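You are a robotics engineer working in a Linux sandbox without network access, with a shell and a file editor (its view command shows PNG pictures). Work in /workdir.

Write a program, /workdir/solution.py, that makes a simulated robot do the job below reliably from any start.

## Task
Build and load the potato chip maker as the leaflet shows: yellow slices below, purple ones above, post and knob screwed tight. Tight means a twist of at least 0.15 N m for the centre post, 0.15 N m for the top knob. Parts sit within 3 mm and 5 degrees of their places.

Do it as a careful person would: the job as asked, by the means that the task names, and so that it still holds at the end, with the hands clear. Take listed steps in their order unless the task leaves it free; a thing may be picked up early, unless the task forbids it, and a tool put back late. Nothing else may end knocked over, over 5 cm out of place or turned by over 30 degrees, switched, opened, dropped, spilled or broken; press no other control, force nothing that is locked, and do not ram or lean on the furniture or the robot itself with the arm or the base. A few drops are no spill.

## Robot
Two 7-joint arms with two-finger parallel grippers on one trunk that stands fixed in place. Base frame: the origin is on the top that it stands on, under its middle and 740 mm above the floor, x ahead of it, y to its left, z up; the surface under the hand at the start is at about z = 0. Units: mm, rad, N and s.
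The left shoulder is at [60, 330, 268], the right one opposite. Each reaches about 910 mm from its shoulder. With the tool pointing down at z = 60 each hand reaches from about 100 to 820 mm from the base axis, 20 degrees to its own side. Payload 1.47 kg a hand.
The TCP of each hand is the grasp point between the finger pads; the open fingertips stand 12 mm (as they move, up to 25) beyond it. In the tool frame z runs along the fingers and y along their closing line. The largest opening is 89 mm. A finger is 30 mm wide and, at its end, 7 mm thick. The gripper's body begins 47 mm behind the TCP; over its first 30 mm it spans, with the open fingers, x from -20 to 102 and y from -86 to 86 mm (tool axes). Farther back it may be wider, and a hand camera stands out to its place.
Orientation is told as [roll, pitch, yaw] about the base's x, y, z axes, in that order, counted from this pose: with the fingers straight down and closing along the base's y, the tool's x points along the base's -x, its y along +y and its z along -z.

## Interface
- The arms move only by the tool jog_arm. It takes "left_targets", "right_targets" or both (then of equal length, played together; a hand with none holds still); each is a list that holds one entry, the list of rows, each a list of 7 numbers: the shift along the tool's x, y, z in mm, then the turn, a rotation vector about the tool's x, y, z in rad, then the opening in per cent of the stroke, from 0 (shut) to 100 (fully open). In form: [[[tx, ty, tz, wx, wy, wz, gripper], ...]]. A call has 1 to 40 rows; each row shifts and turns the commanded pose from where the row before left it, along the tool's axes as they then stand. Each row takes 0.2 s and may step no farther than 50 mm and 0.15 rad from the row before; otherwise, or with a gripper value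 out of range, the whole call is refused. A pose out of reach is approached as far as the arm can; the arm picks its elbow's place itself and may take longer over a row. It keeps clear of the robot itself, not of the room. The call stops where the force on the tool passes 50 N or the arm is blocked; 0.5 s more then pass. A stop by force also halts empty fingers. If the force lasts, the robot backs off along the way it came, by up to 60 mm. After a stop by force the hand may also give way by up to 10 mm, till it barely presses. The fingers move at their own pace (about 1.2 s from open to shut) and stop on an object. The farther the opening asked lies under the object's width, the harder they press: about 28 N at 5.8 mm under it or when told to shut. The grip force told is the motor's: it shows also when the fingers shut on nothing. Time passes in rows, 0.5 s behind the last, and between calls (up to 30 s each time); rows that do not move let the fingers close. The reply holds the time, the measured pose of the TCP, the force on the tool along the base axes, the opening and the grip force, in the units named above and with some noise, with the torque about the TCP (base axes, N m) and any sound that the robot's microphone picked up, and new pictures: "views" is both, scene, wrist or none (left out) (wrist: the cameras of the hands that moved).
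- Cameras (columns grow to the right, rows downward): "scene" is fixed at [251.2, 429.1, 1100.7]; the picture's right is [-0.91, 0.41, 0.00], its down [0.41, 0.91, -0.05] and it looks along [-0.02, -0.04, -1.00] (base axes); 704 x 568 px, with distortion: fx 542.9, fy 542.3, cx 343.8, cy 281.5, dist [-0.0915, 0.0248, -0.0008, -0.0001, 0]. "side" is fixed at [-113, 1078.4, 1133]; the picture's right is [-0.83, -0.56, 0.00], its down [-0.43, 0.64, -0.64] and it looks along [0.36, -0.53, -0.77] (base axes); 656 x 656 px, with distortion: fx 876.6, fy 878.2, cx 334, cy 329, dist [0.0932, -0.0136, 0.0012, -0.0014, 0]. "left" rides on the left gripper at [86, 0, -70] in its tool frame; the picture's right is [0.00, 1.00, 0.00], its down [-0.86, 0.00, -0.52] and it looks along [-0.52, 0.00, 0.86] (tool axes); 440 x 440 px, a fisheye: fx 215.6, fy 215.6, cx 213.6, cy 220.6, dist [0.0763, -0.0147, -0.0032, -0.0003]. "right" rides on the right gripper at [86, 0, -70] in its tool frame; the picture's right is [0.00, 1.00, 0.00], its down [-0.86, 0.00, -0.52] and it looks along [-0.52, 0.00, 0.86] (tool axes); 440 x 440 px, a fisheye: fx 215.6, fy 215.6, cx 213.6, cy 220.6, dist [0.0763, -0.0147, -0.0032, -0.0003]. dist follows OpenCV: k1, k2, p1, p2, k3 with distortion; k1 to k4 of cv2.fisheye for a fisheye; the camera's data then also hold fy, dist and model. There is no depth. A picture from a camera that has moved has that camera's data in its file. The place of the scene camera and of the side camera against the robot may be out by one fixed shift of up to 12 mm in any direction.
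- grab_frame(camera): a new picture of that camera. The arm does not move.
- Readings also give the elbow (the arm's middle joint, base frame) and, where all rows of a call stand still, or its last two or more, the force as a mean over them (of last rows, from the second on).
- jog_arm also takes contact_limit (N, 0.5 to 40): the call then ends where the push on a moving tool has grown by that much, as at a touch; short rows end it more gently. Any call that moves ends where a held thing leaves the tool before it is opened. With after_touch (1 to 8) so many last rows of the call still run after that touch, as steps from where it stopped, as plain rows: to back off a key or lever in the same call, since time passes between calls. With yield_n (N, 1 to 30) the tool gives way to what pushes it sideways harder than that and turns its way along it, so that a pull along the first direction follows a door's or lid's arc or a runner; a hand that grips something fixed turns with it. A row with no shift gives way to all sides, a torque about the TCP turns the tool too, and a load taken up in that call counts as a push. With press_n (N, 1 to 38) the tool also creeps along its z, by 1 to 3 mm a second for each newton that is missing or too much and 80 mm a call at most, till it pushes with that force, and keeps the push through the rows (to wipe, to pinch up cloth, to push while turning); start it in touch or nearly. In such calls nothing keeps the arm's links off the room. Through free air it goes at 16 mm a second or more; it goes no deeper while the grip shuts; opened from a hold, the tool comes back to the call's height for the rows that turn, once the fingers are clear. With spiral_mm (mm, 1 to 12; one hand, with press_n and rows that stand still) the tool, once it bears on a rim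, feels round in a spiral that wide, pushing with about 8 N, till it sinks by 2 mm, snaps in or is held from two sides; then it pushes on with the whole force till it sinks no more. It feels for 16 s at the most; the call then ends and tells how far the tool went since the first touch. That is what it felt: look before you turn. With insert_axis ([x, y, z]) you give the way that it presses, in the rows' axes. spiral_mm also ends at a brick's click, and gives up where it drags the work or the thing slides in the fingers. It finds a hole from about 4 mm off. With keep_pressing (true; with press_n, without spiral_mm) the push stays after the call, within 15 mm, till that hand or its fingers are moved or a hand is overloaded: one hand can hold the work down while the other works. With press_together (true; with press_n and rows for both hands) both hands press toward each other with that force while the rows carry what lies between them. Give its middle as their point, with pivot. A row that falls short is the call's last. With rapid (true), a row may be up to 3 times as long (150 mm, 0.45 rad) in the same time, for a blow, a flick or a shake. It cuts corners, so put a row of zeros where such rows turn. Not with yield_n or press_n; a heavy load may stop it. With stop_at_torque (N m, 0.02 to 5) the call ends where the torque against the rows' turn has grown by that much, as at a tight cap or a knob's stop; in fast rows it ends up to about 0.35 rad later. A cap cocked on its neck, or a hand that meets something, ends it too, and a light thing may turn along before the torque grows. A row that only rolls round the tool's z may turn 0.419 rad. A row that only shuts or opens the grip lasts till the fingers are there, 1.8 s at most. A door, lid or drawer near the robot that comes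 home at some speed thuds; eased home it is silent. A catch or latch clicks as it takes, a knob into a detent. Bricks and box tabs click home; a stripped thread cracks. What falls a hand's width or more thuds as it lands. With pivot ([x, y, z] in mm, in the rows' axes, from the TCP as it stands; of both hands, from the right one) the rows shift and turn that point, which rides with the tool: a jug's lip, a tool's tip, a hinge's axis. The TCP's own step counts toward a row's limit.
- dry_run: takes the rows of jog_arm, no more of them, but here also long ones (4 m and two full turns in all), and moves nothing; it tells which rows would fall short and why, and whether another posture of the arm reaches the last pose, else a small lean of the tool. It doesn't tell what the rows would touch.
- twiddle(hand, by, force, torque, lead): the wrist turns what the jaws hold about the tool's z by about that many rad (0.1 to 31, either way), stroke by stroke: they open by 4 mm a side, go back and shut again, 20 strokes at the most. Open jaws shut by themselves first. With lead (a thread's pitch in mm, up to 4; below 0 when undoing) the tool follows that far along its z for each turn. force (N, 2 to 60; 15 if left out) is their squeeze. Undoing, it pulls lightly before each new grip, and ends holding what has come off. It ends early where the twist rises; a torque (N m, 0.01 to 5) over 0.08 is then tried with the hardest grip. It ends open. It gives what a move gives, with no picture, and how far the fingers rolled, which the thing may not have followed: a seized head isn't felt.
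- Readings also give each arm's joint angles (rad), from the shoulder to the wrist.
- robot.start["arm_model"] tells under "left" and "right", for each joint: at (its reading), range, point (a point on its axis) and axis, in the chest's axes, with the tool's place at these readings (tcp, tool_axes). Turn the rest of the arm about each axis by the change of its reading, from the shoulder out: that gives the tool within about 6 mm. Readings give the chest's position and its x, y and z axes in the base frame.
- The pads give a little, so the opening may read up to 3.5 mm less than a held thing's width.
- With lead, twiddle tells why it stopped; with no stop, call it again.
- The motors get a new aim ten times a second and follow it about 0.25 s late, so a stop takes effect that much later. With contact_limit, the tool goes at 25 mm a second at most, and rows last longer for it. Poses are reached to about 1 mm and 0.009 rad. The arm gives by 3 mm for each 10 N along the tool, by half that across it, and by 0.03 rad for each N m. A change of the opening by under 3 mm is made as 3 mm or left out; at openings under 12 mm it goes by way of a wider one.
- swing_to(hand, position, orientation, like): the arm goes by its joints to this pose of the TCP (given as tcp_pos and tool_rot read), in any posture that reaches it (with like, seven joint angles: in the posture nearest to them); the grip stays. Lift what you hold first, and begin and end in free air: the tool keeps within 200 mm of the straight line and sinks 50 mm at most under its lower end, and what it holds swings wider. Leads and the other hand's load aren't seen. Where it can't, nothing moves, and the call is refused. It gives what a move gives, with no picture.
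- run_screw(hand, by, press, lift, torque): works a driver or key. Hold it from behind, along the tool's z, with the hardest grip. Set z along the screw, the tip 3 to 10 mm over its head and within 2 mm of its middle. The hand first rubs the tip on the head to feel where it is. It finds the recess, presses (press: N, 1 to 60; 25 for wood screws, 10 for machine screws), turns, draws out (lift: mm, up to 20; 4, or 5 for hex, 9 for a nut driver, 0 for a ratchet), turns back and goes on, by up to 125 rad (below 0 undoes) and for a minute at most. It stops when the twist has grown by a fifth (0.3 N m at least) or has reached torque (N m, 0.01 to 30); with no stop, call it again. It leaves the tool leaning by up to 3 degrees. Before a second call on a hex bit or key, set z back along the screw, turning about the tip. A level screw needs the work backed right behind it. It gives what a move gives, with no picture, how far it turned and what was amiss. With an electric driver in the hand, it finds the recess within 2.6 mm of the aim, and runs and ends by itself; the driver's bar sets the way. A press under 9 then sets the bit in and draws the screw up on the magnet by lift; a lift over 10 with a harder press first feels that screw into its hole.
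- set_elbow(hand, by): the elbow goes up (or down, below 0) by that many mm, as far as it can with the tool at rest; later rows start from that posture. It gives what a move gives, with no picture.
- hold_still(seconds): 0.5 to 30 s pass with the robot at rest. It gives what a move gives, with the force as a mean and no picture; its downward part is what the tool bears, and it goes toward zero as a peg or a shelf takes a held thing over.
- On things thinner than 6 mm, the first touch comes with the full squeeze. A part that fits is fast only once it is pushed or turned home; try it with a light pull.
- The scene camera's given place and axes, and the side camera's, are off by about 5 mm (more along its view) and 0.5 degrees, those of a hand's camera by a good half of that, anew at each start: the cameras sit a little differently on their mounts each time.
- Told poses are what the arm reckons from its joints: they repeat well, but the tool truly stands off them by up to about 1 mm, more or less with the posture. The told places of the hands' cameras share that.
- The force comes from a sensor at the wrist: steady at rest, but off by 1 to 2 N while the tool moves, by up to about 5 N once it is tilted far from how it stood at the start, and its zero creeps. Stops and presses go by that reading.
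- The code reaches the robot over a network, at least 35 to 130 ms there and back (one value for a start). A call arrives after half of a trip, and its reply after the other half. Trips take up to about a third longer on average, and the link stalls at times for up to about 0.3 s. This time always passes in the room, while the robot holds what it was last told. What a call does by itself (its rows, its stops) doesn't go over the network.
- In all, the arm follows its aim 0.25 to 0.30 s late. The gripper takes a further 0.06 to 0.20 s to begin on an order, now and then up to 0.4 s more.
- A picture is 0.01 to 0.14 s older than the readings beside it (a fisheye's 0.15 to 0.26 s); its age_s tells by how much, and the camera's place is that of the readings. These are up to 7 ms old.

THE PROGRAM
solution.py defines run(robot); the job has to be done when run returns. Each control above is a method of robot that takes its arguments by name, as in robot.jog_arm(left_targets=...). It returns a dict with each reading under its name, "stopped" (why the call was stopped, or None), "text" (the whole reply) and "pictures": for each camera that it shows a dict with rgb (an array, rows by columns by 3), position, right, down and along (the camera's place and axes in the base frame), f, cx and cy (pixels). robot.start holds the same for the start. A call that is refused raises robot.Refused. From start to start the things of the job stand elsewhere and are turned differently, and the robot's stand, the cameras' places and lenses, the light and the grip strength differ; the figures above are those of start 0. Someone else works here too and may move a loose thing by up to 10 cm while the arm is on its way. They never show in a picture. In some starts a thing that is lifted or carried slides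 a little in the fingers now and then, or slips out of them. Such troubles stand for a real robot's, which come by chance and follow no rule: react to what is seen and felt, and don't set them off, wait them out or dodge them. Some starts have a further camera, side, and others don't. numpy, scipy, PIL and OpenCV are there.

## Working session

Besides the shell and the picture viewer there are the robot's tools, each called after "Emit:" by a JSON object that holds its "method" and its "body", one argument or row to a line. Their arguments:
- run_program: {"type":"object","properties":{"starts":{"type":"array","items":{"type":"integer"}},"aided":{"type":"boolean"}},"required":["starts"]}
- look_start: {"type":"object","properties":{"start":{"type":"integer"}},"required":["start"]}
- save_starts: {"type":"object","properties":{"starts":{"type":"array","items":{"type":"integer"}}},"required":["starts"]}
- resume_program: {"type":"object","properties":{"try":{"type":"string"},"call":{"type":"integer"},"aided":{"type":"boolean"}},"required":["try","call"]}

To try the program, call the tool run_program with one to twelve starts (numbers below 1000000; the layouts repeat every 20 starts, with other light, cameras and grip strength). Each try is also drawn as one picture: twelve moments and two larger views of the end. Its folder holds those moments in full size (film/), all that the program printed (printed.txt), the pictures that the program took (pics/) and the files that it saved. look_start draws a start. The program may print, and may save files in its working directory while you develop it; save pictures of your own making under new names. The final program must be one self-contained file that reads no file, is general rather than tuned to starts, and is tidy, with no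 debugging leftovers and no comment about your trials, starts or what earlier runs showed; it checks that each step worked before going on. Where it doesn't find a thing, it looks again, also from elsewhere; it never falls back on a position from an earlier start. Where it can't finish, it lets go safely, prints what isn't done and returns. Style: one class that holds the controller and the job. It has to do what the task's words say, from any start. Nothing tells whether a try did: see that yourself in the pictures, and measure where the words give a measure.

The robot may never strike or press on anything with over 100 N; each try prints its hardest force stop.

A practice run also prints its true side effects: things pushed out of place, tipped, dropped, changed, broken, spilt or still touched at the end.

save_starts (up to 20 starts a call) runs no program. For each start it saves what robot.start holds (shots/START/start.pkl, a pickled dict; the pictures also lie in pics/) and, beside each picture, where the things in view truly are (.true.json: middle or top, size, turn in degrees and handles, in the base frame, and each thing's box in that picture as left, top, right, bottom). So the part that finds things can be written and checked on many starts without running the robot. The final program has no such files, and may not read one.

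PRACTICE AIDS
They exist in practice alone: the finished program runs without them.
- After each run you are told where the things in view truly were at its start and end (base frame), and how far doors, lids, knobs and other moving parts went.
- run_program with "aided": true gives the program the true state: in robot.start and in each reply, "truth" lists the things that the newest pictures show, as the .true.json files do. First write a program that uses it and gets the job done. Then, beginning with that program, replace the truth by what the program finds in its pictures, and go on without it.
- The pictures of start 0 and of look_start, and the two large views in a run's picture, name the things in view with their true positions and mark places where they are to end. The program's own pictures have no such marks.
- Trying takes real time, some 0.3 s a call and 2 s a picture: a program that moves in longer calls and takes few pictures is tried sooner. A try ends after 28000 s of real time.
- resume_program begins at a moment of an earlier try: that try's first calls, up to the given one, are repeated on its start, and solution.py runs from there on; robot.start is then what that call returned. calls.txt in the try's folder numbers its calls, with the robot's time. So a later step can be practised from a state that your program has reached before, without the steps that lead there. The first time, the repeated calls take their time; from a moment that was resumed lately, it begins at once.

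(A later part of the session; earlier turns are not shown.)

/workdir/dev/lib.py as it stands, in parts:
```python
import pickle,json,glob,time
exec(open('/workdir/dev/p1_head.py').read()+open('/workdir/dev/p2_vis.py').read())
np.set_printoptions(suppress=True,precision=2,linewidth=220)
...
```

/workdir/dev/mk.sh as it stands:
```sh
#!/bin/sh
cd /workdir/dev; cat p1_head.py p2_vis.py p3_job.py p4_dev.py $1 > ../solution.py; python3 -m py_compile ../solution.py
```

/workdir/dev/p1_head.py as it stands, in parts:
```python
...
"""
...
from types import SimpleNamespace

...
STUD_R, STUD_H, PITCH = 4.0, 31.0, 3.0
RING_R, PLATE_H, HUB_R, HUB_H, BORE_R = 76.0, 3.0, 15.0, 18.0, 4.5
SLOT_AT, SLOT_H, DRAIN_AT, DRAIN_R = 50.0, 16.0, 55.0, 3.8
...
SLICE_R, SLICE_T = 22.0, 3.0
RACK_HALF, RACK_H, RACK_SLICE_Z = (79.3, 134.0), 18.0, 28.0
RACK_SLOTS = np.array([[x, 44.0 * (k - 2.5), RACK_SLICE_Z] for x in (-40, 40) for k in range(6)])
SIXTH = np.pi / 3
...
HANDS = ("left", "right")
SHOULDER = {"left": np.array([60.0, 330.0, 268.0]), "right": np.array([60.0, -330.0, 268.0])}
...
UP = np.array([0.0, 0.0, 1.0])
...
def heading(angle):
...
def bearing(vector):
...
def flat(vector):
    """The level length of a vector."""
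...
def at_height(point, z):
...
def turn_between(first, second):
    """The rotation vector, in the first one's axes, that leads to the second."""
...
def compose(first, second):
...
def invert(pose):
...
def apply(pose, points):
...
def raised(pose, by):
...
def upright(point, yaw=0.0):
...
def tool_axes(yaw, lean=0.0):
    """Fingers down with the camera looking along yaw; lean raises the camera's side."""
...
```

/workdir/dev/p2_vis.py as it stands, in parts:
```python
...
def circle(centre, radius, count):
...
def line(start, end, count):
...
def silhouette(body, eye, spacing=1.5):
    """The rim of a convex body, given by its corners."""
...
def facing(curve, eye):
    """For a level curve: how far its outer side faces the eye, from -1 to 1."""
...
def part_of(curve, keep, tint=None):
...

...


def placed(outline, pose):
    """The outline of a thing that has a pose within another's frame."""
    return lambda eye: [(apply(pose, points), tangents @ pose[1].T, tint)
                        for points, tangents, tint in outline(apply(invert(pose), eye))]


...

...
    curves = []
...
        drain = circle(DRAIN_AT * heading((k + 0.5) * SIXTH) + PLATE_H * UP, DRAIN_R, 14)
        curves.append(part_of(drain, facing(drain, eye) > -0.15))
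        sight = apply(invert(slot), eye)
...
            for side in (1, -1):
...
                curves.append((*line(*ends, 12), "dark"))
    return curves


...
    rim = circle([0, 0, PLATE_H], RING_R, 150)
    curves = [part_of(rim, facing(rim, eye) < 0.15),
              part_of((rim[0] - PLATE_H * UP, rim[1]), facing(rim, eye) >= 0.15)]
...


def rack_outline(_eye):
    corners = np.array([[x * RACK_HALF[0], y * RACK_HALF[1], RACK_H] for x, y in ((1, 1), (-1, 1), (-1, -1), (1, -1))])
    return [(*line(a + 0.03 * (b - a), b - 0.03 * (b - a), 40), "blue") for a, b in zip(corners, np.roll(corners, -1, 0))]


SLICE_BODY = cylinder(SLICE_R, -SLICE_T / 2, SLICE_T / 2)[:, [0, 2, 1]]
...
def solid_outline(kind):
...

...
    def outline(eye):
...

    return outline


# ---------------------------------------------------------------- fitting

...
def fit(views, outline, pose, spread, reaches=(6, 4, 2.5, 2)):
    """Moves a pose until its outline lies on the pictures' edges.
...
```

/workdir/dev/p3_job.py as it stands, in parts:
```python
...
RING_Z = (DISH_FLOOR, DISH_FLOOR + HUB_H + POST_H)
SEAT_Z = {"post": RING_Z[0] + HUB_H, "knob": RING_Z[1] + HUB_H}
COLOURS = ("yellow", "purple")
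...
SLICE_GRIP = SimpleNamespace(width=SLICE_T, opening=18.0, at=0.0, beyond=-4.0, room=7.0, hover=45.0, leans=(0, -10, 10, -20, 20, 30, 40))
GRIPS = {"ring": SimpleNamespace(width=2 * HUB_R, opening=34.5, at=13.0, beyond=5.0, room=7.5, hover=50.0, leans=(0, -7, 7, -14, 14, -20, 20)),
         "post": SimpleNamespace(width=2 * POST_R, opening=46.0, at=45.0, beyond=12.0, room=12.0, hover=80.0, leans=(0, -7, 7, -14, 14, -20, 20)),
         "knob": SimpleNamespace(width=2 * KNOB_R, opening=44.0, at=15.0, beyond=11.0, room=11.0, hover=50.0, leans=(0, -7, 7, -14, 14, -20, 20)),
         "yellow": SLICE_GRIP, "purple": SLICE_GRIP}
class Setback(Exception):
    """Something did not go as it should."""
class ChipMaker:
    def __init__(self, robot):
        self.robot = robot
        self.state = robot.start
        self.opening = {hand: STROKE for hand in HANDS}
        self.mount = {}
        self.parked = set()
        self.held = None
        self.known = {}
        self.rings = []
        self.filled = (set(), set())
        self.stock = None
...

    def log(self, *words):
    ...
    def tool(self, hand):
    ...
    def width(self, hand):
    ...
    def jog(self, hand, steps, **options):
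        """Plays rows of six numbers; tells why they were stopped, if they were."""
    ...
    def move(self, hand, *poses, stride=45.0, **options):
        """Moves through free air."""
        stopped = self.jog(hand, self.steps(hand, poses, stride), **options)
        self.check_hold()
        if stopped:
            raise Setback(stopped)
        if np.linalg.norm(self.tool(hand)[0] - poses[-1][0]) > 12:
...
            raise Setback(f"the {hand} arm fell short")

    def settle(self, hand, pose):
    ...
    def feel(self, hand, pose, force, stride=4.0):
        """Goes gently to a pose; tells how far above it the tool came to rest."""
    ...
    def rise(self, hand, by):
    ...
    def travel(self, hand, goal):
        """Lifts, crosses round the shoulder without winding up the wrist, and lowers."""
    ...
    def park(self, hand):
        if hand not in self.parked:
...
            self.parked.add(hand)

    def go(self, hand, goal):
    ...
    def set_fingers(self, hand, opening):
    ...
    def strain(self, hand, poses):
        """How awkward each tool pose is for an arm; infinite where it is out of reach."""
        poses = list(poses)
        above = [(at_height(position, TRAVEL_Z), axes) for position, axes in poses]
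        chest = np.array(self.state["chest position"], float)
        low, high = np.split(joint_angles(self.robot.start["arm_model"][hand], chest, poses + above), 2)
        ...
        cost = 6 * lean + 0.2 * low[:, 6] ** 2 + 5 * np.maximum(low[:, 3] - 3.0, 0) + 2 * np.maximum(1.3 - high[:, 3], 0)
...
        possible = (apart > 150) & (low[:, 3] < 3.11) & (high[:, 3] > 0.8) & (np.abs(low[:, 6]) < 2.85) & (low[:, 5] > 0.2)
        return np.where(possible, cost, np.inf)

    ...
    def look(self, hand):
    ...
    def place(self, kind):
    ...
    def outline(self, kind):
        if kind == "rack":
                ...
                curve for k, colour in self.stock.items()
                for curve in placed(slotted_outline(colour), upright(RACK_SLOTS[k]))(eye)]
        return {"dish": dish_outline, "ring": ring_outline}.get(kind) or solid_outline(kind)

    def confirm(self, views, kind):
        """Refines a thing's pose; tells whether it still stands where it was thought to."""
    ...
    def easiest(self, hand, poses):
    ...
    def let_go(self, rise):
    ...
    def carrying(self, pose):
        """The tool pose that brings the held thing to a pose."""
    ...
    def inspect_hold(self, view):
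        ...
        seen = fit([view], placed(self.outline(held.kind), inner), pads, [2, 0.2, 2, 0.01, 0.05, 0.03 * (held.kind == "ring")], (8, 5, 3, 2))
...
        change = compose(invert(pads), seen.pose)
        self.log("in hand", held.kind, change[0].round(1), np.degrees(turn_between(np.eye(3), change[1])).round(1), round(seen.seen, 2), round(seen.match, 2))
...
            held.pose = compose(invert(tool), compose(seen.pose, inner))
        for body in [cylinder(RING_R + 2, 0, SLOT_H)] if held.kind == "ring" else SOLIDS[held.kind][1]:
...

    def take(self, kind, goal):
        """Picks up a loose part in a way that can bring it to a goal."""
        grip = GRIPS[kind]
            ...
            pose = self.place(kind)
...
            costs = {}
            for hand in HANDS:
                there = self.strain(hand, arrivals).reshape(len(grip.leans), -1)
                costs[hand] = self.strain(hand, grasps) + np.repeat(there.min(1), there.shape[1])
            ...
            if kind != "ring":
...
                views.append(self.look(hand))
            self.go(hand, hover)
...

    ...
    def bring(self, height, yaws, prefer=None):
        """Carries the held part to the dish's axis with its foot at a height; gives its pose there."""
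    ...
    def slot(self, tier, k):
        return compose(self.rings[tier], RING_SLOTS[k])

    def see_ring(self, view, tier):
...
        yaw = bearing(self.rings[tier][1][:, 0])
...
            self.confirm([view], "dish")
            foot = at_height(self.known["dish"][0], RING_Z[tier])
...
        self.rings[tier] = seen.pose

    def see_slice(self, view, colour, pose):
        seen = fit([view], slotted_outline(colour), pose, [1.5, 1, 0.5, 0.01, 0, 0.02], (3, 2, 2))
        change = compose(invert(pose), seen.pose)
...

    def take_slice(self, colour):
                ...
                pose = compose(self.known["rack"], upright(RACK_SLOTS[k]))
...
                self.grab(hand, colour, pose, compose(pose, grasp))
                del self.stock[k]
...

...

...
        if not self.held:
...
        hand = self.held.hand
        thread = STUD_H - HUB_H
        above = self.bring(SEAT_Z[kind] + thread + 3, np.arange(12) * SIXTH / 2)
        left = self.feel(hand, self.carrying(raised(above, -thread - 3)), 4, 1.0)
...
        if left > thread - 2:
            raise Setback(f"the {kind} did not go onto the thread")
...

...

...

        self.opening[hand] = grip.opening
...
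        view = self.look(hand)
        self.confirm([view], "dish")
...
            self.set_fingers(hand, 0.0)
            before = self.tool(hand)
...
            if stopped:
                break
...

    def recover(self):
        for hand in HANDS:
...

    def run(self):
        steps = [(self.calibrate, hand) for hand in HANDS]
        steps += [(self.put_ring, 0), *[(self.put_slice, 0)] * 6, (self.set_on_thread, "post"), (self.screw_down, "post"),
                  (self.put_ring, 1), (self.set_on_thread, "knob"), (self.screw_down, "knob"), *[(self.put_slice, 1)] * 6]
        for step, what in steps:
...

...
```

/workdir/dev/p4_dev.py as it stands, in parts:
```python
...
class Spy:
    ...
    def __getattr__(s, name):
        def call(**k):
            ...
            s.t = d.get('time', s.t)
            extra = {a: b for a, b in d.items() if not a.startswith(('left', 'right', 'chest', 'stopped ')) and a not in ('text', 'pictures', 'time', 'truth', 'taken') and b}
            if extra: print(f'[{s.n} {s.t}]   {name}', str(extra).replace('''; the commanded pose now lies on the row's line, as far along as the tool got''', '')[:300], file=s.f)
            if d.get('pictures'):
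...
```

View /workdir/v/a.png

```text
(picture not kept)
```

```bash
cd /workdir && python3 - <<'EOF'
p=open('/workdir/dev/p2_vis.py').read()
a=p.index("def ring_outline"); b=p.index("def rack_outline")
p=p[:a]+'''def spokes_outline(eye, filled=(), colour=None):
    """What shows how a ring is turned: its drain holes, its empty slots and its slices."""
    curves = []
    for k, slot in enumerate(RING_SLOTS):
        drain = circle(DRAIN_AT * heading((k + 0.5) * SIXTH) + PLATE_H * UP, DRAIN_R, 14)
        curves.append(part_of(drain, facing(drain, eye) > -0.15))
        sight = apply(invert(slot), eye)
        if k in filled:
            curves += placed(slotted_outline(colour), slot)(eye)
        elif abs(sight[1]) < 0.45 * (sight[2] + 12.5):
            for side in (1, -1):
                ends = apply(slot, [[17 * side, 1.9 * side, -12.5], [-17 * side, 1.9 * side, -12.5]])
                curves.append((*line(*ends, 12), "dark"))
    return curves


def ring_outline(eye, filled=(), colour=None, hub=True):
    rim = circle([0, 0, PLATE_H], RING_R, 150)
    curves = [part_of(rim, facing(rim, eye) < 0.15),
              part_of((rim[0] - PLATE_H * UP, rim[1]), facing(rim, eye) >= 0.15)]
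    return curves + [(*circle([0, 0, HUB_H], HUB_R, 40), None)] * hub + spokes_outline(eye, filled, colour)


'''+p[b:]
p=p.replace('''# ---------------------------------------------------------------- fitting''','''def slotted_outline(colour):
    """The part of a slice that stands out of its slot."""
    def outline(eye):
        rim = silhouette(SLICE_BODY, eye, 2.5)
        return [part_of(rim, rim[0][:, 2] > -6, colour)]

    return outline


# ---------------------------------------------------------------- fitting''')
open('/workdir/dev/p2_vis.py','w').write(p)

p=open('/workdir/dev/p2_vis.py').read()
p=p.replace('''def placed(outline''','''RING_SLOTS = [upright(SLOT_AT * heading(k * SIXTH) + (PLATE_H + SLICE_R) * UP, k * SIXTH) for k in range(6)]


def placed(outline''')
open('/workdir/dev/p2_vis.py','w').write(p)

p=open('/workdir/dev/p3_job.py').read()
p=p.replace("placed(solid_outline(colour), upright(RACK_SLOTS[k]))","placed(slotted_outline(colour), upright(RACK_SLOTS[k]))")
p=p.replace("fit([view], solid_outline(colour), pose, [1, 1, 1, 0.03, 0, 0.02]","fit([view], slotted_outline(colour), pose, [1.5, 1, 0.5, 0.01, 0, 0.02]")
p=p.replace("upright(SLOT_AT * heading(k * SIXTH) + (PLATE_H + SLICE_R) * UP, k * SIXTH))","RING_SLOTS[k])")
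p=p.replace('''            self.travel(hand, (at_height(SHOULDER[hand] + [220, 0, 0], 300), tool_axes(np.pi)))
            self.move(hand, raised(self.tool(hand), 160))
''','''            pose = at_height(SHOULDER[hand] + [200, 0, 0], 280), tool_axes(-np.sign(SHOULDER[hand][1]) * np.pi / 2)
            self.travel(hand, pose)
            self.move(hand, raised(pose, 250))
''')
a=p.index("    def see_ring"); b=p.index("    def see_slice")
p=p[:a]+'''    def see_ring(self, view, tier):
        looks = dict(filled=self.filled[tier], colour=COLOURS[tier])
        whole, spokes = partial(ring_outline, **looks, hub=tier >= len(self.screwed)), partial(spokes_outline, **looks)
        spread = [2, 2, 0.5, 0.003, 0.003, 0.05]
        yaw = bearing(self.rings[tier][1][:, 0])
        seen = fit([view], whole, upright(at_height(self.rings[tier][0], RING_Z[tier]), yaw), spread)
        check = fit([view], spokes, seen.pose, np.zeros(6), (2,))
        self.log("see ring", tier, seen.pose[0].round(1), np.degrees(bearing(seen.pose[1][:, 0])).round(1), round(seen.seen, 2), round(seen.match, 2), check.match)
        if min(seen.match, check.match) < 0.5:
            self.confirm([view], "dish")
            foot = at_height(self.known["dish"][0], RING_Z[tier])
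            check = max((fit([view], spokes, upright(foot, yaw + turn), [0, 0, 0, 0, 0, 0.05], (3, 2)) for turn in np.linspace(-0.5, 0.5, 15)), key=lambda one: one.match)
            seen = fit([view], whole, check.pose, spread)
            self.log("see ring again", tier, seen.pose[0].round(1), np.degrees(bearing(seen.pose[1][:, 0])).round(1), round(seen.seen, 2), round(seen.match, 2), check.match)
        self.rings[tier] = seen.pose

'''+p[b:]
a=p.index("    def screw_on"); b=p.index("    def recover")
p=p[:a]+'''    def set_on_thread(self, kind):
        if not self.held:
            self.take(kind, upright(at_height(self.place("dish")[0], SEAT_Z[kind])))
        hand = self.held.hand
        thread = STUD_H - HUB_H
        above = self.bring(SEAT_Z[kind] + thread + 3, np.arange(12) * SIXTH / 2)
        left = self.feel(hand, self.carrying(raised(above, -thread - 3)), 4, 1.0)
        self.log("on thread", left, self.state[hand + "_contact_force"], self.state[hand + "_moment"])
        if left > thread - 2:
            raise Setback(f"the {kind} did not go onto the thread")
        self.let_go(GRIPS[kind].hover)
        self.screwed.append(kind)

    def screw_down(self, kind):
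        grip, turns = GRIPS[kind], 0.0
        foot = upright(at_height(self.place("dish")[0], SEAT_Z[kind] + 9))
        hand = min(HANDS, key=lambda one: self.strain(one, self.grasps(kind, foot, (0,))).min())

        def start():
            foot = at_height(self.known["dish"][0], SEAT_Z[kind] + max(9 - PITCH * turns / (2 * np.pi), 0))
            return self.grasps(kind, upright(foot, bearing(foot - SHOULDER[hand]) + np.pi + 1.75), (0,))[0]

        self.opening[hand] = grip.opening
        self.go(hand, raised(start(), grip.hover))
        view = self.look(hand)
        self.confirm([view], "dish")
        seen = fit([view], solid_outline(kind), upright(at_height(self.known["dish"][0], SEAT_Z[kind] + 9)), [0.3, 0.3, 4, 0.005, 0.005, 0])
        self.log("stands", seen.pose[0], seen.seen, seen.match)
        self.feel(hand, start(), 5)
        for stroke in range(7):
            self.settle(hand, start())
            self.set_fingers(hand, 0.0)
            before = self.tool(hand)
            self.log("grip", before[0], self.width(hand), self.state[hand + "_contact_force"], self.state[hand + "_moment"])
            rows = [[0, 0, 0, 0, 0, 0.25]] * 14 if turns < 15 else [[0, 0, 0, 0, 0, 0]] * 2 + [[0, 0, 0, 0, 0, 0.05]] * 38
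            stopped = self.jog(hand, rows, press_n=6 if turns < 15 else 12, stop_at_torque=0.22)
            turns += turn_between(before[1], self.tool(hand)[1])[2] % (2 * np.pi)
            self.log("stroke", turns, self.tool(hand)[0], self.state[hand + "_contact_force"], self.state[hand + "_moment"], self.state[hand + "_joint angles"])
            self.set_fingers(hand, grip.width + 9)
            if stopped:
                break
            self.jog(hand, [[0, 0, 0, 0, 0, -sum(row[5] for row in rows) / 9]] * 9)
        self.set_fingers(hand, grip.opening)
        self.rise(hand, grip.hover)
        view = self.look(hand)
        self.confirm([view], "dish")
        seen = fit([view], solid_outline(kind), upright(at_height(self.known["dish"][0], SEAT_Z[kind])), [0.3, 0.3, 4, 0.005, 0.005, 0])
        self.log("stands", seen.pose[0], seen.seen, seen.match)
        self.see_ring(view, len(self.rings) - 1)

'''+p[b:]
p=p.replace('''(self.screw_on, "post"),
                  (self.put_ring, 1), (self.screw_on, "knob"),''','''(self.set_on_thread, "post"), (self.screw_down, "post"),
                  (self.put_ring, 1), (self.set_on_thread, "knob"), (self.screw_down, "knob"),''')
p=p.replace("        self.stock = None\n","        self.stock = None\n        self.screwed = []\n",1)
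p=p.replace('''            leans = None if kind == "ring" else (0,)
            grasps, arrivals = self.grasps(kind, pose, leans), self.grasps(kind, goal, leans)''','''            grasps, arrivals = self.grasps(kind, pose), self.grasps(kind, goal)''').replace("len(leans or grip.leans)","len(grip.leans)")
p=p.replace("leans=(0, -10, -20))","leans=(0, -7, 7, -14, 14, -20, 20))")
p=p.replace('''        possible = (low[:, 3] < 3.11)''','''        other = SHOULDER[HANDS[hand == "left"]]
        apart = np.array([min(flat(point - other) for point in apply(pose, [[0, 0, 0], [100, 0, -70]])) for pose in poses])
        cost += 0.02 * np.maximum(280 - apart, 0)
        possible = (apart > 150) & (low[:, 3] < 3.11)''')
p=p.replace('''                self.go(hand, compose(hover, upright([0, 0, 0], 1.2)))
''','''                self.go(hand, self.easiest(hand, [raised(compose(compose(pose, upright([0, 0, 0], turn)), grasp), 110) for turn in (-1.5, 1.5)]))
''')
p=p.replace('''                self.see_slice(view, colour, pose)
                self.grab''','''                seen = self.see_slice(view, colour, pose)
                if seen.match > 0.6:
                    pose = at_height(seen.pose[0], RACK_SLICE_Z), pose[1]
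                self.grab''')
p=p.replace('''        change = compose(invert(pads), seen.pose)
''','''        still = fit([view], placed(self.outline(held.kind), inner), pads, [0.15, 0.2, 0.15, 0.003, 0.001, 0.005 * (held.kind == "ring")], (2, 2))
        self.log("still", still.match)
        change = compose(invert(pads), seen.pose)
''').replace('''        if seen.match > 0.55:
            held.pose''','''        if seen.match > max(0.55, still.match + 0.12):
            held.pose''')
p=p.replace('''            raise Setback(f"the {hand} arm fell short")''','''            self.log("short", self.tool(hand)[0], poses[-1][0], self.state[hand + "_joint angles"])
            raise Setback(f"the {hand} arm fell short")''')
open('/workdir/dev/p3_job.py','w').write(p)
p=open('/workdir/dev/p1_head.py').read()
p=p.replace("from types import","from functools import partial\nfrom types import")
open('/workdir/dev/p1_head.py','w').write(p)
p=open('/workdir/dev/p4_dev.py').read()
p=p.replace("a.startswith(('left', 'right', 'chest'))","a.startswith(('left', 'right', 'chest', 'stopped '))").replace("str(extra)[:260]","str(extra).replace('''; the commanded pose now lies on the row's line, as far along as the tool got''', '')[:300]")
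open('/workdir/dev/p4_dev.py','w').write(p)
EOF
dev/mk.sh
```

```text
(no output)
```

Emit:
{"method": "run_program", "body": {
  "starts": [0,1,2,3,5,6,7,8],
  "aided": true
}}

```text
start 0: the program ran to its end; ended at 419 s after 212 calls; force stops 0; side effects: none; picture: runs/009_start0/film.png
truly, at the start (base frame, mm): drip dish middle [322.0, 311.0, 21.0], turned 58.0 degrees; slotted ring middle [239.0, -54.0, 13.0], turned -89.0 degrees; yellow potato slice middle [214.0, 578.0, 28.0], turned -93.0 degrees; yellow potato slice middle [258.0, 576.0, 28.0], turned -93.0 degrees; yellow potato slice middle [302.0, 574.0, 28.0], turned -93.0 degrees; yellow potato slice middle [346.0, 571.0, 28.0], turned -93.0 degrees; yellow potato slice middle [390.0, 569.0, 28.0], turned -93.0 degrees; yellow potato slice middle [434.0, 566.0, 28.0], turned -93.0 degrees; slotted ring middle [389.0, 37.0, 13.0], turned -89.0 degrees; purple potato slice middle [218.0, 658.0, 28.0], turned -93.0 degrees; purple potato slice middle [262.0, 656.0, 28.0], turned -93.0 degrees; purple potato slice middle [306.0, 653.0, 28.0], turned -93.0 degrees; purple potato slice middle [350.0, 651.0, 28.0], turned -93.0 degrees; purple potato slice middle [394.0, 649.0, 28.0], turned -93.0 degrees; purple potato slice middle [438.0, 646.0, 28.0], turned -93.0 degrees; centre post middle [405.0, -93.0, 49.0], turned 91.0 degrees
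truly, at the end (base frame, mm): drip dish middle [322.0, 311.0, 21.0], turned 58.0 degrees; slotted ring middle [323.0, 311.0, 95.0], turned -32.0 degrees; yellow potato slice middle [367.0, 284.0, 35.0], turned 148.0 degrees; yellow potato slice middle [321.0, 261.0, 35.0], turned 87.0 degrees; yellow potato slice middle [279.0, 288.0, 35.0], turned -152.0 degrees; yellow potato slice middle [282.0, 337.0, 35.0], turned 148.0 degrees; yellow potato slice middle [324.0, 363.0, 35.0], turned -92.0 degrees; yellow potato slice middle [368.0, 336.0, 35.0], turned -152.0 degrees; slotted ring middle [323.0, 312.0, 19.0], turned -32.0 degrees; purple potato slice middle [218.0, 658.0, 28.0], turned -93.0 degrees; purple potato slice middle [262.0, 656.0, 28.0], turned -93.0 degrees; purple potato slice middle [306.0, 653.0, 28.0], turned -93.0 degrees; purple potato slice middle [350.0, 651.0, 28.0], turned -93.0 degrees; purple potato slice middle [394.0, 649.0, 28.0], turned -93.0 degrees; purple potato slice middle [438.0, 646.0, 28.0], turned -93.0 degrees; centre post middle [322.0, 311.0, 72.0], turned 144.0 degrees
Not done: set_on_thread knob

start 1: the program ran to its end; ended at 414 s after 211 calls; force stops 0; side effects: none; picture: runs/009_start1/film.png
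truly, at the start (base frame, mm): drip dish middle [347.0, 353.0, 21.0], turned 86.0 degrees; slotted ring middle [247.0, -131.0, 13.0], turned -84.0 degrees; yellow potato slice middle [213.0, 646.0, 28.0], turned -104.0 degrees; yellow potato slice middle [255.0, 636.0, 28.0], turned -104.0 degrees; yellow potato slice middle [298.0, 625.0, 28.0], turned -104.0 degrees; yellow potato slice middle [341.0, 614.0, 28.0], turned -104.0 degrees; yellow potato slice middle [383.0, 603.0, 28.0], turned -104.0 degrees; yellow potato slice middle [426.0, 593.0, 28.0], turned -104.0 degrees; slotted ring middle [387.0, -26.0, 13.0], turned -84.0 degrees; purple potato slice middle [232.0, 724.0, 28.0], turned -104.0 degrees; purple potato slice middle [275.0, 713.0, 28.0], turned -104.0 degrees; purple potato slice middle [318.0, 702.0, 28.0], turned -104.0 degrees; purple potato slice middle [360.0, 692.0, 28.0], turned -104.0 degrees; purple potato slice middle [403.0, 681.0, 28.0], turned -104.0 degrees; purple potato slice middle [446.0, 670.0, 28.0], turned -104.0 degrees; centre post middle [415.0, -154.0, 49.0], turned 96.0 degrees
truly, at the end (base frame, mm): drip dish middle [347.0, 353.0, 21.0], turned 86.0 degrees; slotted ring middle [348.0, 354.0, 95.0], turned -24.0 degrees; yellow potato slice middle [394.0, 334.0, 35.0], turned 156.0 degrees; yellow potato slice middle [353.0, 304.0, 35.0], turned 96.0 degrees; yellow potato slice middle [307.0, 325.0, 35.0], turned -144.0 degrees; yellow potato slice middle [303.0, 374.0, 35.0], turned 156.0 degrees; yellow potato slice middle [342.0, 405.0, 35.0], turned -84.0 degrees; yellow potato slice middle [389.0, 385.0, 35.0], turned -144.0 degrees; slotted ring middle [347.0, 354.0, 19.0], turned -24.0 degrees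; purple potato slice middle [232.0, 724.0, 28.0], turned -104.0 degrees; purple potato slice middle [275.0, 713.0, 28.0], turned -104.0 degrees; purple potato slice middle [318.0, 702.0, 28.0], turned -104.0 degrees; purple potato slice middle [360.0, 692.0, 28.0], turned -104.0 degrees; purple potato slice middle [403.0, 681.0, 28.0], turned -104.0 degrees; purple potato slice middle [446.0, 670.0, 28.0], turned -104.0 degrees; centre post middle [347.0, 353.0, 72.0], turned 149.0 degrees
Not done: set_on_thread knob

start 2: the program ran to its end; ended at 456 s after 223 calls; force stops 0; side effects: ch knob is still touched; picture: runs/009_start2/film.png
truly, at the start (base frame, mm): drip dish middle [326.0, -33.0, 21.0], turned -166.0 degrees; slotted ring middle [243.0, -446.0, 13.0], turned -79.0 degrees; yellow potato slice middle [217.0, 248.0, 28.0], turned -85.0 degrees; yellow potato slice middle [261.0, 252.0, 28.0], turned -85.0 degrees; yellow potato slice middle [305.0, 256.0, 28.0], turned -85.0 degrees; yellow potato slice middle [349.0, 259.0, 28.0], turned -85.0 degrees; yellow potato slice middle [393.0, 263.0, 28.0], turned -85.0 degrees; yellow potato slice middle [437.0, 267.0, 28.0], turned -85.0 degrees; slotted ring middle [373.0, -329.0, 13.0], turned -79.0 degrees; purple potato slice middle [211.0, 328.0, 28.0], turned -85.0 degrees; purple potato slice middle [254.0, 332.0, 28.0], turned -85.0 degrees; purple potato slice middle [298.0, 335.0, 28.0], turned -85.0 degrees; purple potato slice middle [342.0, 339.0, 28.0], turned -85.0 degrees; purple potato slice middle [386.0, 343.0, 28.0], turned -85.0 degrees; purple potato slice middle [430.0, 346.0, 28.0], turned -85.0 degrees; centre post middle [412.0, -453.0,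 49.0], turned 101.0 degrees
truly, at the end (base frame, mm): drip dish middle [326.0, -34.0, 21.0], turned -166.0 degrees; slotted ring middle [327.0, -33.0, 95.0], turned 36.0 degrees; yellow potato slice middle [371.0, -52.0, 35.0], turned -24.0 degrees; yellow potato slice middle [332.0, -83.0, 35.0], turned -84.0 degrees; yellow potato slice middle [285.0, -64.0, 35.0], turned 36.0 degrees; yellow potato slice middle [279.0, -11.0, 35.0], turned -24.0 degrees; yellow potato slice middle [321.0, 19.0, 35.0], turned -84.0 degrees; yellow potato slice middle [366.0, -4.0, 35.0], turned 36.0 degrees; slotted ring middle [326.0, -33.0, 19.0], turned -24.0 degrees; purple potato slice middle [211.0, 328.0, 28.0], turned -85.0 degrees; purple potato slice middle [254.0, 332.0, 28.0], turned -85.0 degrees; purple potato slice middle [298.0, 335.0, 28.0], turned -85.0 degrees; purple potato slice middle [342.0, 339.0, 28.0], turned -85.0 degrees; purple potato slice middle [386.0, 343.0, 28.0], turned -85.0 degrees; purple potato slice middle [430.0, 347.0, 28.0], turned -85.0 degrees; centre post middle [326.0, -34.0, 73.0], turned 169.0 degrees
Not done: set_on_thread knob

start 3: the program ran to its end; ended at 361 s after 193 calls; force stops 0; side effects: none; picture: runs/009_start3/film.png
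truly, at the start (base frame, mm): drip dish middle [284.0, 331.0, 21.0], turned -132.0 degrees; slotted ring middle [180.0, -161.0, 13.0], turned -89.0 degrees; yellow potato slice middle [178.0, 624.0, 28.0], turned -96.0 degrees; yellow potato slice middle [222.0, 619.0, 28.0], turned -96.0 degrees; yellow potato slice middle [266.0, 615.0, 28.0], turned -96.0 degrees; yellow potato slice middle [309.0, 610.0, 28.0], turned -96.0 degrees; yellow potato slice middle [353.0, 606.0, 28.0], turned -96.0 degrees; yellow potato slice middle [397.0, 601.0, 28.0], turned -96.0 degrees; slotted ring middle [329.0, -68.0, 13.0], turned -89.0 degrees; purple potato slice middle [186.0, 703.0, 28.0], turned -96.0 degrees; purple potato slice middle [230.0, 699.0, 28.0], turned -96.0 degrees; purple potato slice middle [274.0, 694.0, 28.0], turned -96.0 degrees; purple potato slice middle [318.0, 690.0, 28.0], turned -96.0 degrees; purple potato slice middle [361.0, 685.0, 28.0], turned -96.0 degrees; purple potato slice middle [405.0, 681.0, 28.0], turned -96.0 degrees; centre post middle [346.0, -198.0, 49.0], turned 91.0 degrees
truly, at the end (base frame, mm): drip dish middle [284.0, 331.0, 21.0], turned -133.0 degrees; slotted ring middle [285.0, 332.0, 103.0], turned -29.0 degrees; yellow potato slice middle [330.0, 306.0, 35.0], turned 150.0 degrees; yellow potato slice middle [285.0, 281.0, 35.0], turned 91.0 degrees; yellow potato slice middle [240.0, 305.0, 35.0], turned -149.0 degrees; yellow potato slice middle [240.0, 357.0, 35.0], turned 151.0 degrees; yellow potato slice middle [285.0, 383.0, 35.0], turned -89.0 degrees; yellow potato slice middle [329.0, 357.0, 35.0], turned -150.0 degrees; slotted ring middle [285.0, 331.0, 19.0], turned -29.0 degrees; purple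 potato slice middle [186.0, 703.0, 28.0], turned -96.0 degrees; purple potato slice middle [230.0, 699.0, 28.0], turned -96.0 degrees; purple potato slice middle [274.0, 694.0, 28.0], turned -96.0 degrees; purple potato slice middle [317.0, 690.0, 28.0], turned -96.0 degrees; purple potato slice middle [361.0, 685.0, 28.0], turned -96.0 degrees; purple potato slice middle [405.0, 681.0, 28.0], turned -96.0 degrees; centre post middle [284.0, 331.0, 80.0], turned 6.0 degrees
Not done: put_ring 1

start 5: the program ran to its end; ended at 430 s after 214 calls; force stops 0; side effects: none; picture: runs/009_start5/film.png
truly, at the start (base frame, mm): drip dish middle [281.0, 147.0, 21.0], turned 54.0 degrees; slotted ring middle [234.0, -209.0, 13.0], turned -93.0 degrees; yellow potato slice middle [173.0, 512.0, 28.0], turned -98.0 degrees; yellow potato slice middle [217.0, 506.0, 28.0], turned -98.0 degrees; yellow potato slice middle [260.0, 500.0, 28.0], turned -98.0 degrees; yellow potato slice middle [304.0, 494.0, 28.0], turned -98.0 degrees; yellow potato slice middle [348.0, 488.0, 28.0], turned -98.0 degrees; yellow potato slice middle [391.0, 482.0, 28.0], turned -98.0 degrees; slotted ring middle [390.0, -128.0, 13.0], turned -93.0 degrees; purple potato slice middle [184.0, 591.0, 28.0], turned -98.0 degrees; purple potato slice middle [228.0, 585.0, 28.0], turned -98.0 degrees; purple potato slice middle [271.0, 579.0, 28.0], turned -98.0 degrees; purple potato slice middle [315.0, 573.0, 28.0], turned -98.0 degrees; purple potato slice middle [358.0, 567.0, 28.0], turned -98.0 degrees; purple potato slice middle [402.0, 561.0, 28.0], turned -98.0 degrees; centre post middle [397.0, -259.0, 49.0], turned 87.0 degrees
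truly, at the end (base frame, mm): drip dish middle [281.0, 147.0, 21.0], turned 54.0 degrees; slotted ring middle [282.0, 147.0, 95.0], turned -67.0 degrees; yellow potato slice middle [332.0, 142.0, 35.0], turned 174.0 degrees; yellow potato slice middle [302.0, 99.0, 35.0], turned 113.0 degrees; yellow potato slice middle [252.0, 106.0, 35.0], turned 52.0 degrees; yellow potato slice middle [234.0, 153.0, 35.0], turned 173.0 degrees; yellow potato slice middle [264.0, 192.0, 35.0], turned 113.0 degrees; yellow potato slice middle [313.0, 186.0, 35.0], turned -127.0 degrees; slotted ring middle [282.0, 146.0, 19.0], turned -67.0 degrees; purple potato slice middle [184.0, 591.0, 28.0], turned -98.0 degrees; purple potato slice middle [228.0, 585.0, 28.0], turned -98.0 degrees; purple potato slice middle [271.0, 579.0, 28.0], turned -98.0 degrees; purple potato slice middle [315.0, 573.0, 28.0], turned -98.0 degrees; purple potato slice middle [358.0, 567.0, 28.0], turned -98.0 degrees; purple potato slice middle [402.0, 561.0, 28.0], turned -98.0 degrees; centre post middle [281.0, 147.0, 72.0], turned 141.0 degrees
Not done: screw_down knob
CRASH ine 645, in travel
    self.move(hand, *poses, goal)
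    ~~~~~~~~~^^^^^^^^^^^^^^^^^^^^
  File "solution.py", line 607, in move
    raise Setback(stopped)
<run_path>.Setback: stopped in row 4 (right hand): the arm was blocked (forearm on something outside); the commanded pose is now the measured one

start 6: the program ran to its end; ended at 453 s after 230 calls; force stops 0; side effects: ch knob is still touched; picture: runs/009_start6/film.png
truly, at the start (base frame, mm): drip dish middle [289.0, -122.0, 21.0], turned 165.0 degrees; slotted ring middle [158.0, -586.0, 13.0], turned -104.0 degrees; yellow potato slice middle [190.0, 77.0, 28.0], turned -92.0 degrees; yellow potato slice middle [234.0, 75.0, 28.0], turned -92.0 degrees; yellow potato slice middle [278.0, 74.0, 28.0], turned -92.0 degrees; yellow potato slice middle [322.0, 73.0, 28.0], turned -92.0 degrees; yellow potato slice middle [366.0, 72.0, 28.0], turned -92.0 degrees; yellow potato slice middle [410.0, 71.0, 28.0], turned -92.0 degrees; slotted ring middle [325.0, -535.0, 13.0], turned -104.0 degrees; purple potato slice middle [192.0, 157.0, 28.0], turned -92.0 degrees; purple potato slice middle [236.0, 155.0, 28.0], turned -92.0 degrees; purple potato slice middle [280.0, 154.0, 28.0], turned -92.0 degrees; purple potato slice middle [324.0, 153.0, 28.0], turned -92.0 degrees; purple potato slice middle [368.0, 152.0, 28.0], turned -92.0 degrees; purple potato slice middle [412.0, 151.0, 28.0], turned -92.0 degrees; centre post middle [308.0, -665.0, 49.0], turned 76.0 degrees
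truly, at the end (base frame, mm): drip dish middle [288.0, -122.0, 21.0], turned 165.0 degrees; slotted ring middle [289.0, -123.0, 95.0], turned 27.0 degrees; yellow potato slice middle [331.0, -99.0, 35.0], turned 26.0 degrees; yellow potato slice middle [329.0, -147.0, 35.0], turned -33.0 degrees; yellow potato slice middle [286.0, -169.0, 35.0], turned -93.0 degrees; yellow potato slice middle [242.0, -144.0, 35.0], turned 27.0 degrees; yellow potato slice middle [246.0, -92.0, 35.0], turned -33.0 degrees; yellow potato slice middle [292.0, -70.0, 35.0], turned -94.0 degrees; slotted ring middle [289.0, -121.0, 19.0], turned -33.0 degrees; purple potato slice middle [192.0, 157.0, 28.0], turned -92.0 degrees; purple potato slice middle [236.0, 155.0, 28.0], turned -92.0 degrees; purple potato slice middle [280.0, 154.0, 28.0], turned -92.0 degrees; purple potato slice middle [324.0, 153.0, 28.0], turned -92.0 degrees; purple potato slice middle [368.0, 152.0, 28.0], turned -92.0 degrees; purple potato slice middle [412.0, 151.0, 28.0], turned -92.0 degrees; centre post middle [288.0, -122.0, 72.0], turned 160.0 degrees
Not done: set_on_thread knob

start 7: the program ran to its end; ended at 440 s after 222 calls; force stops 0; side effects: ch knob is still touched; picture: runs/009_start7/film.png
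truly, at the start (base frame, mm): drip dish middle [338.0, -75.0, 21.0], turned -14.0 degrees; slotted ring middle [259.0, -514.0, 13.0], turned -85.0 degrees; yellow potato slice middle [215.0, 209.0, 28.0], turned -83.0 degrees; yellow potato slice middle [259.0, 215.0, 28.0], turned -83.0 degrees; yellow potato slice middle [302.0, 220.0, 28.0], turned -83.0 degrees; yellow potato slice middle [346.0, 226.0, 28.0], turned -83.0 degrees; yellow potato slice middle [390.0, 231.0, 28.0], turned -83.0 degrees; yellow potato slice middle [433.0, 236.0, 28.0], turned -83.0 degrees; slotted ring middle [401.0, -411.0, 13.0], turned -85.0 degrees; purple potato slice middle [205.0, 289.0, 28.0], turned -83.0 degrees; purple potato slice middle [249.0, 294.0, 28.0], turned -83.0 degrees; purple potato slice middle [292.0, 299.0, 28.0], turned -83.0 degrees; purple potato slice middle [336.0, 305.0, 28.0], turned -83.0 degrees; purple potato slice middle [380.0, 310.0, 28.0], turned -83.0 degrees; purple potato slice middle [423.0, 316.0, 28.0], turned -83.0 degrees; centre post middle [427.0, -540.0, 49.0], turned 95.0 degrees
truly, at the end (base frame, mm): drip dish middle [338.0, -74.0, 21.0], turned -14.0 degrees; slotted ring middle [338.0, -74.0, 95.0], turned 35.0 degrees; yellow potato slice middle [384.0, -95.0, 35.0], turned -25.0 degrees; yellow potato slice middle [342.0, -121.0, 35.0], turned -85.0 degrees; yellow potato slice middle [295.0, -102.0, 35.0], turned 35.0 degrees; yellow potato slice middle [291.0, -51.0, 35.0], turned -25.0 degrees; yellow potato slice middle [333.0, -21.0, 35.0], turned -85.0 degrees; yellow potato slice middle [377.0, -45.0, 35.0], turned 35.0 degrees; slotted ring middle [338.0, -73.0, 19.0], turned -25.0 degrees; purple potato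 slice middle [205.0, 289.0, 28.0], turned -83.0 degrees; purple potato slice middle [249.0, 294.0, 28.0], turned -83.0 degrees; purple potato slice middle [292.0, 299.0, 28.0], turned -83.0 degrees; purple potato slice middle [336.0, 305.0, 28.0], turned -83.0 degrees; purple potato slice middle [380.0, 310.0, 28.0], turned -83.0 degrees; purple potato slice middle [423.0, 316.0, 28.0], turned -83.0 degrees; centre post middle [338.0, -74.0, 73.0], turned 150.0 degrees
Not done: set_on_thread knob

start 8: the program ran to its end; ended at 417 s after 207 calls; force stops 0; side effects: none; picture: runs/009_start8/film.png
truly, at the start (base frame, mm): drip dish middle [330.0, -1.0, 21.0], turned 86.0 degrees; slotted ring middle [234.0, -375.0, 13.0], turned -87.0 degrees; yellow potato slice middle [245.0, 340.0, 28.0], turned -82.0 degrees; yellow potato slice middle [289.0, 346.0, 28.0], turned -82.0 degrees; yellow potato slice middle [332.0, 352.0, 28.0], turned -82.0 degrees; yellow potato slice middle [376.0, 358.0, 28.0], turned -82.0 degrees; yellow potato slice middle [419.0, 364.0, 28.0], turned -82.0 degrees; yellow potato slice middle [463.0, 369.0, 28.0], turned -82.0 degrees; slotted ring middle [380.0, -278.0, 13.0], turned -87.0 degrees; purple potato slice middle [234.0, 419.0, 28.0], turned -82.0 degrees; purple potato slice middle [278.0, 425.0, 28.0], turned -82.0 degrees; purple potato slice middle [321.0, 431.0, 28.0], turned -82.0 degrees; purple potato slice middle [365.0, 437.0, 28.0], turned -82.0 degrees; purple potato slice middle [409.0, 443.0, 28.0], turned -82.0 degrees; purple potato slice middle [452.0, 449.0, 28.0], turned -82.0 degrees; centre post middle [401.0, -407.0, 49.0], turned 93.0 degrees
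truly, at the end (base frame, mm): drip dish middle [330.0, -1.0, 21.0], turned 86.0 degrees; slotted ring middle [330.0, -1.0, 95.0], turned -20.0 degrees; yellow potato slice middle [376.0, -17.0, 35.0], turned -20.0 degrees; yellow potato slice middle [340.0, -51.0, 35.0], turned -80.0 degrees; yellow potato slice middle [293.0, -31.0, 35.0], turned -140.0 degrees; yellow potato slice middle [281.0, 17.0, 35.0], turned -20.0 degrees; yellow potato slice middle [321.0, 51.0, 35.0], turned -80.0 degrees; yellow potato slice middle [367.0, 31.0, 35.0], turned 40.0 degrees; slotted ring middle [330.0, 0.0, 19.0], turned -20.0 degrees; purple potato slice middle [234.0, 419.0, 28.0], turned -82.0 degrees; purple potato slice middle [278.0, 425.0, 28.0], turned -82.0 degrees; purple potato slice middle [321.0, 431.0, 28.0], turned -82.0 degrees; purple potato slice middle [365.0, 437.0, 28.0], turned -82.0 degrees; purple potato slice middle [409.0, 443.0, 28.0], turned -82.0 degrees; purple potato slice middle [452.0, 449.0, 28.0], turned -82.0 degrees; centre post middle [330.0, -1.0, 72.0], turned 147.0 degrees
Not done: screw_down knob
```

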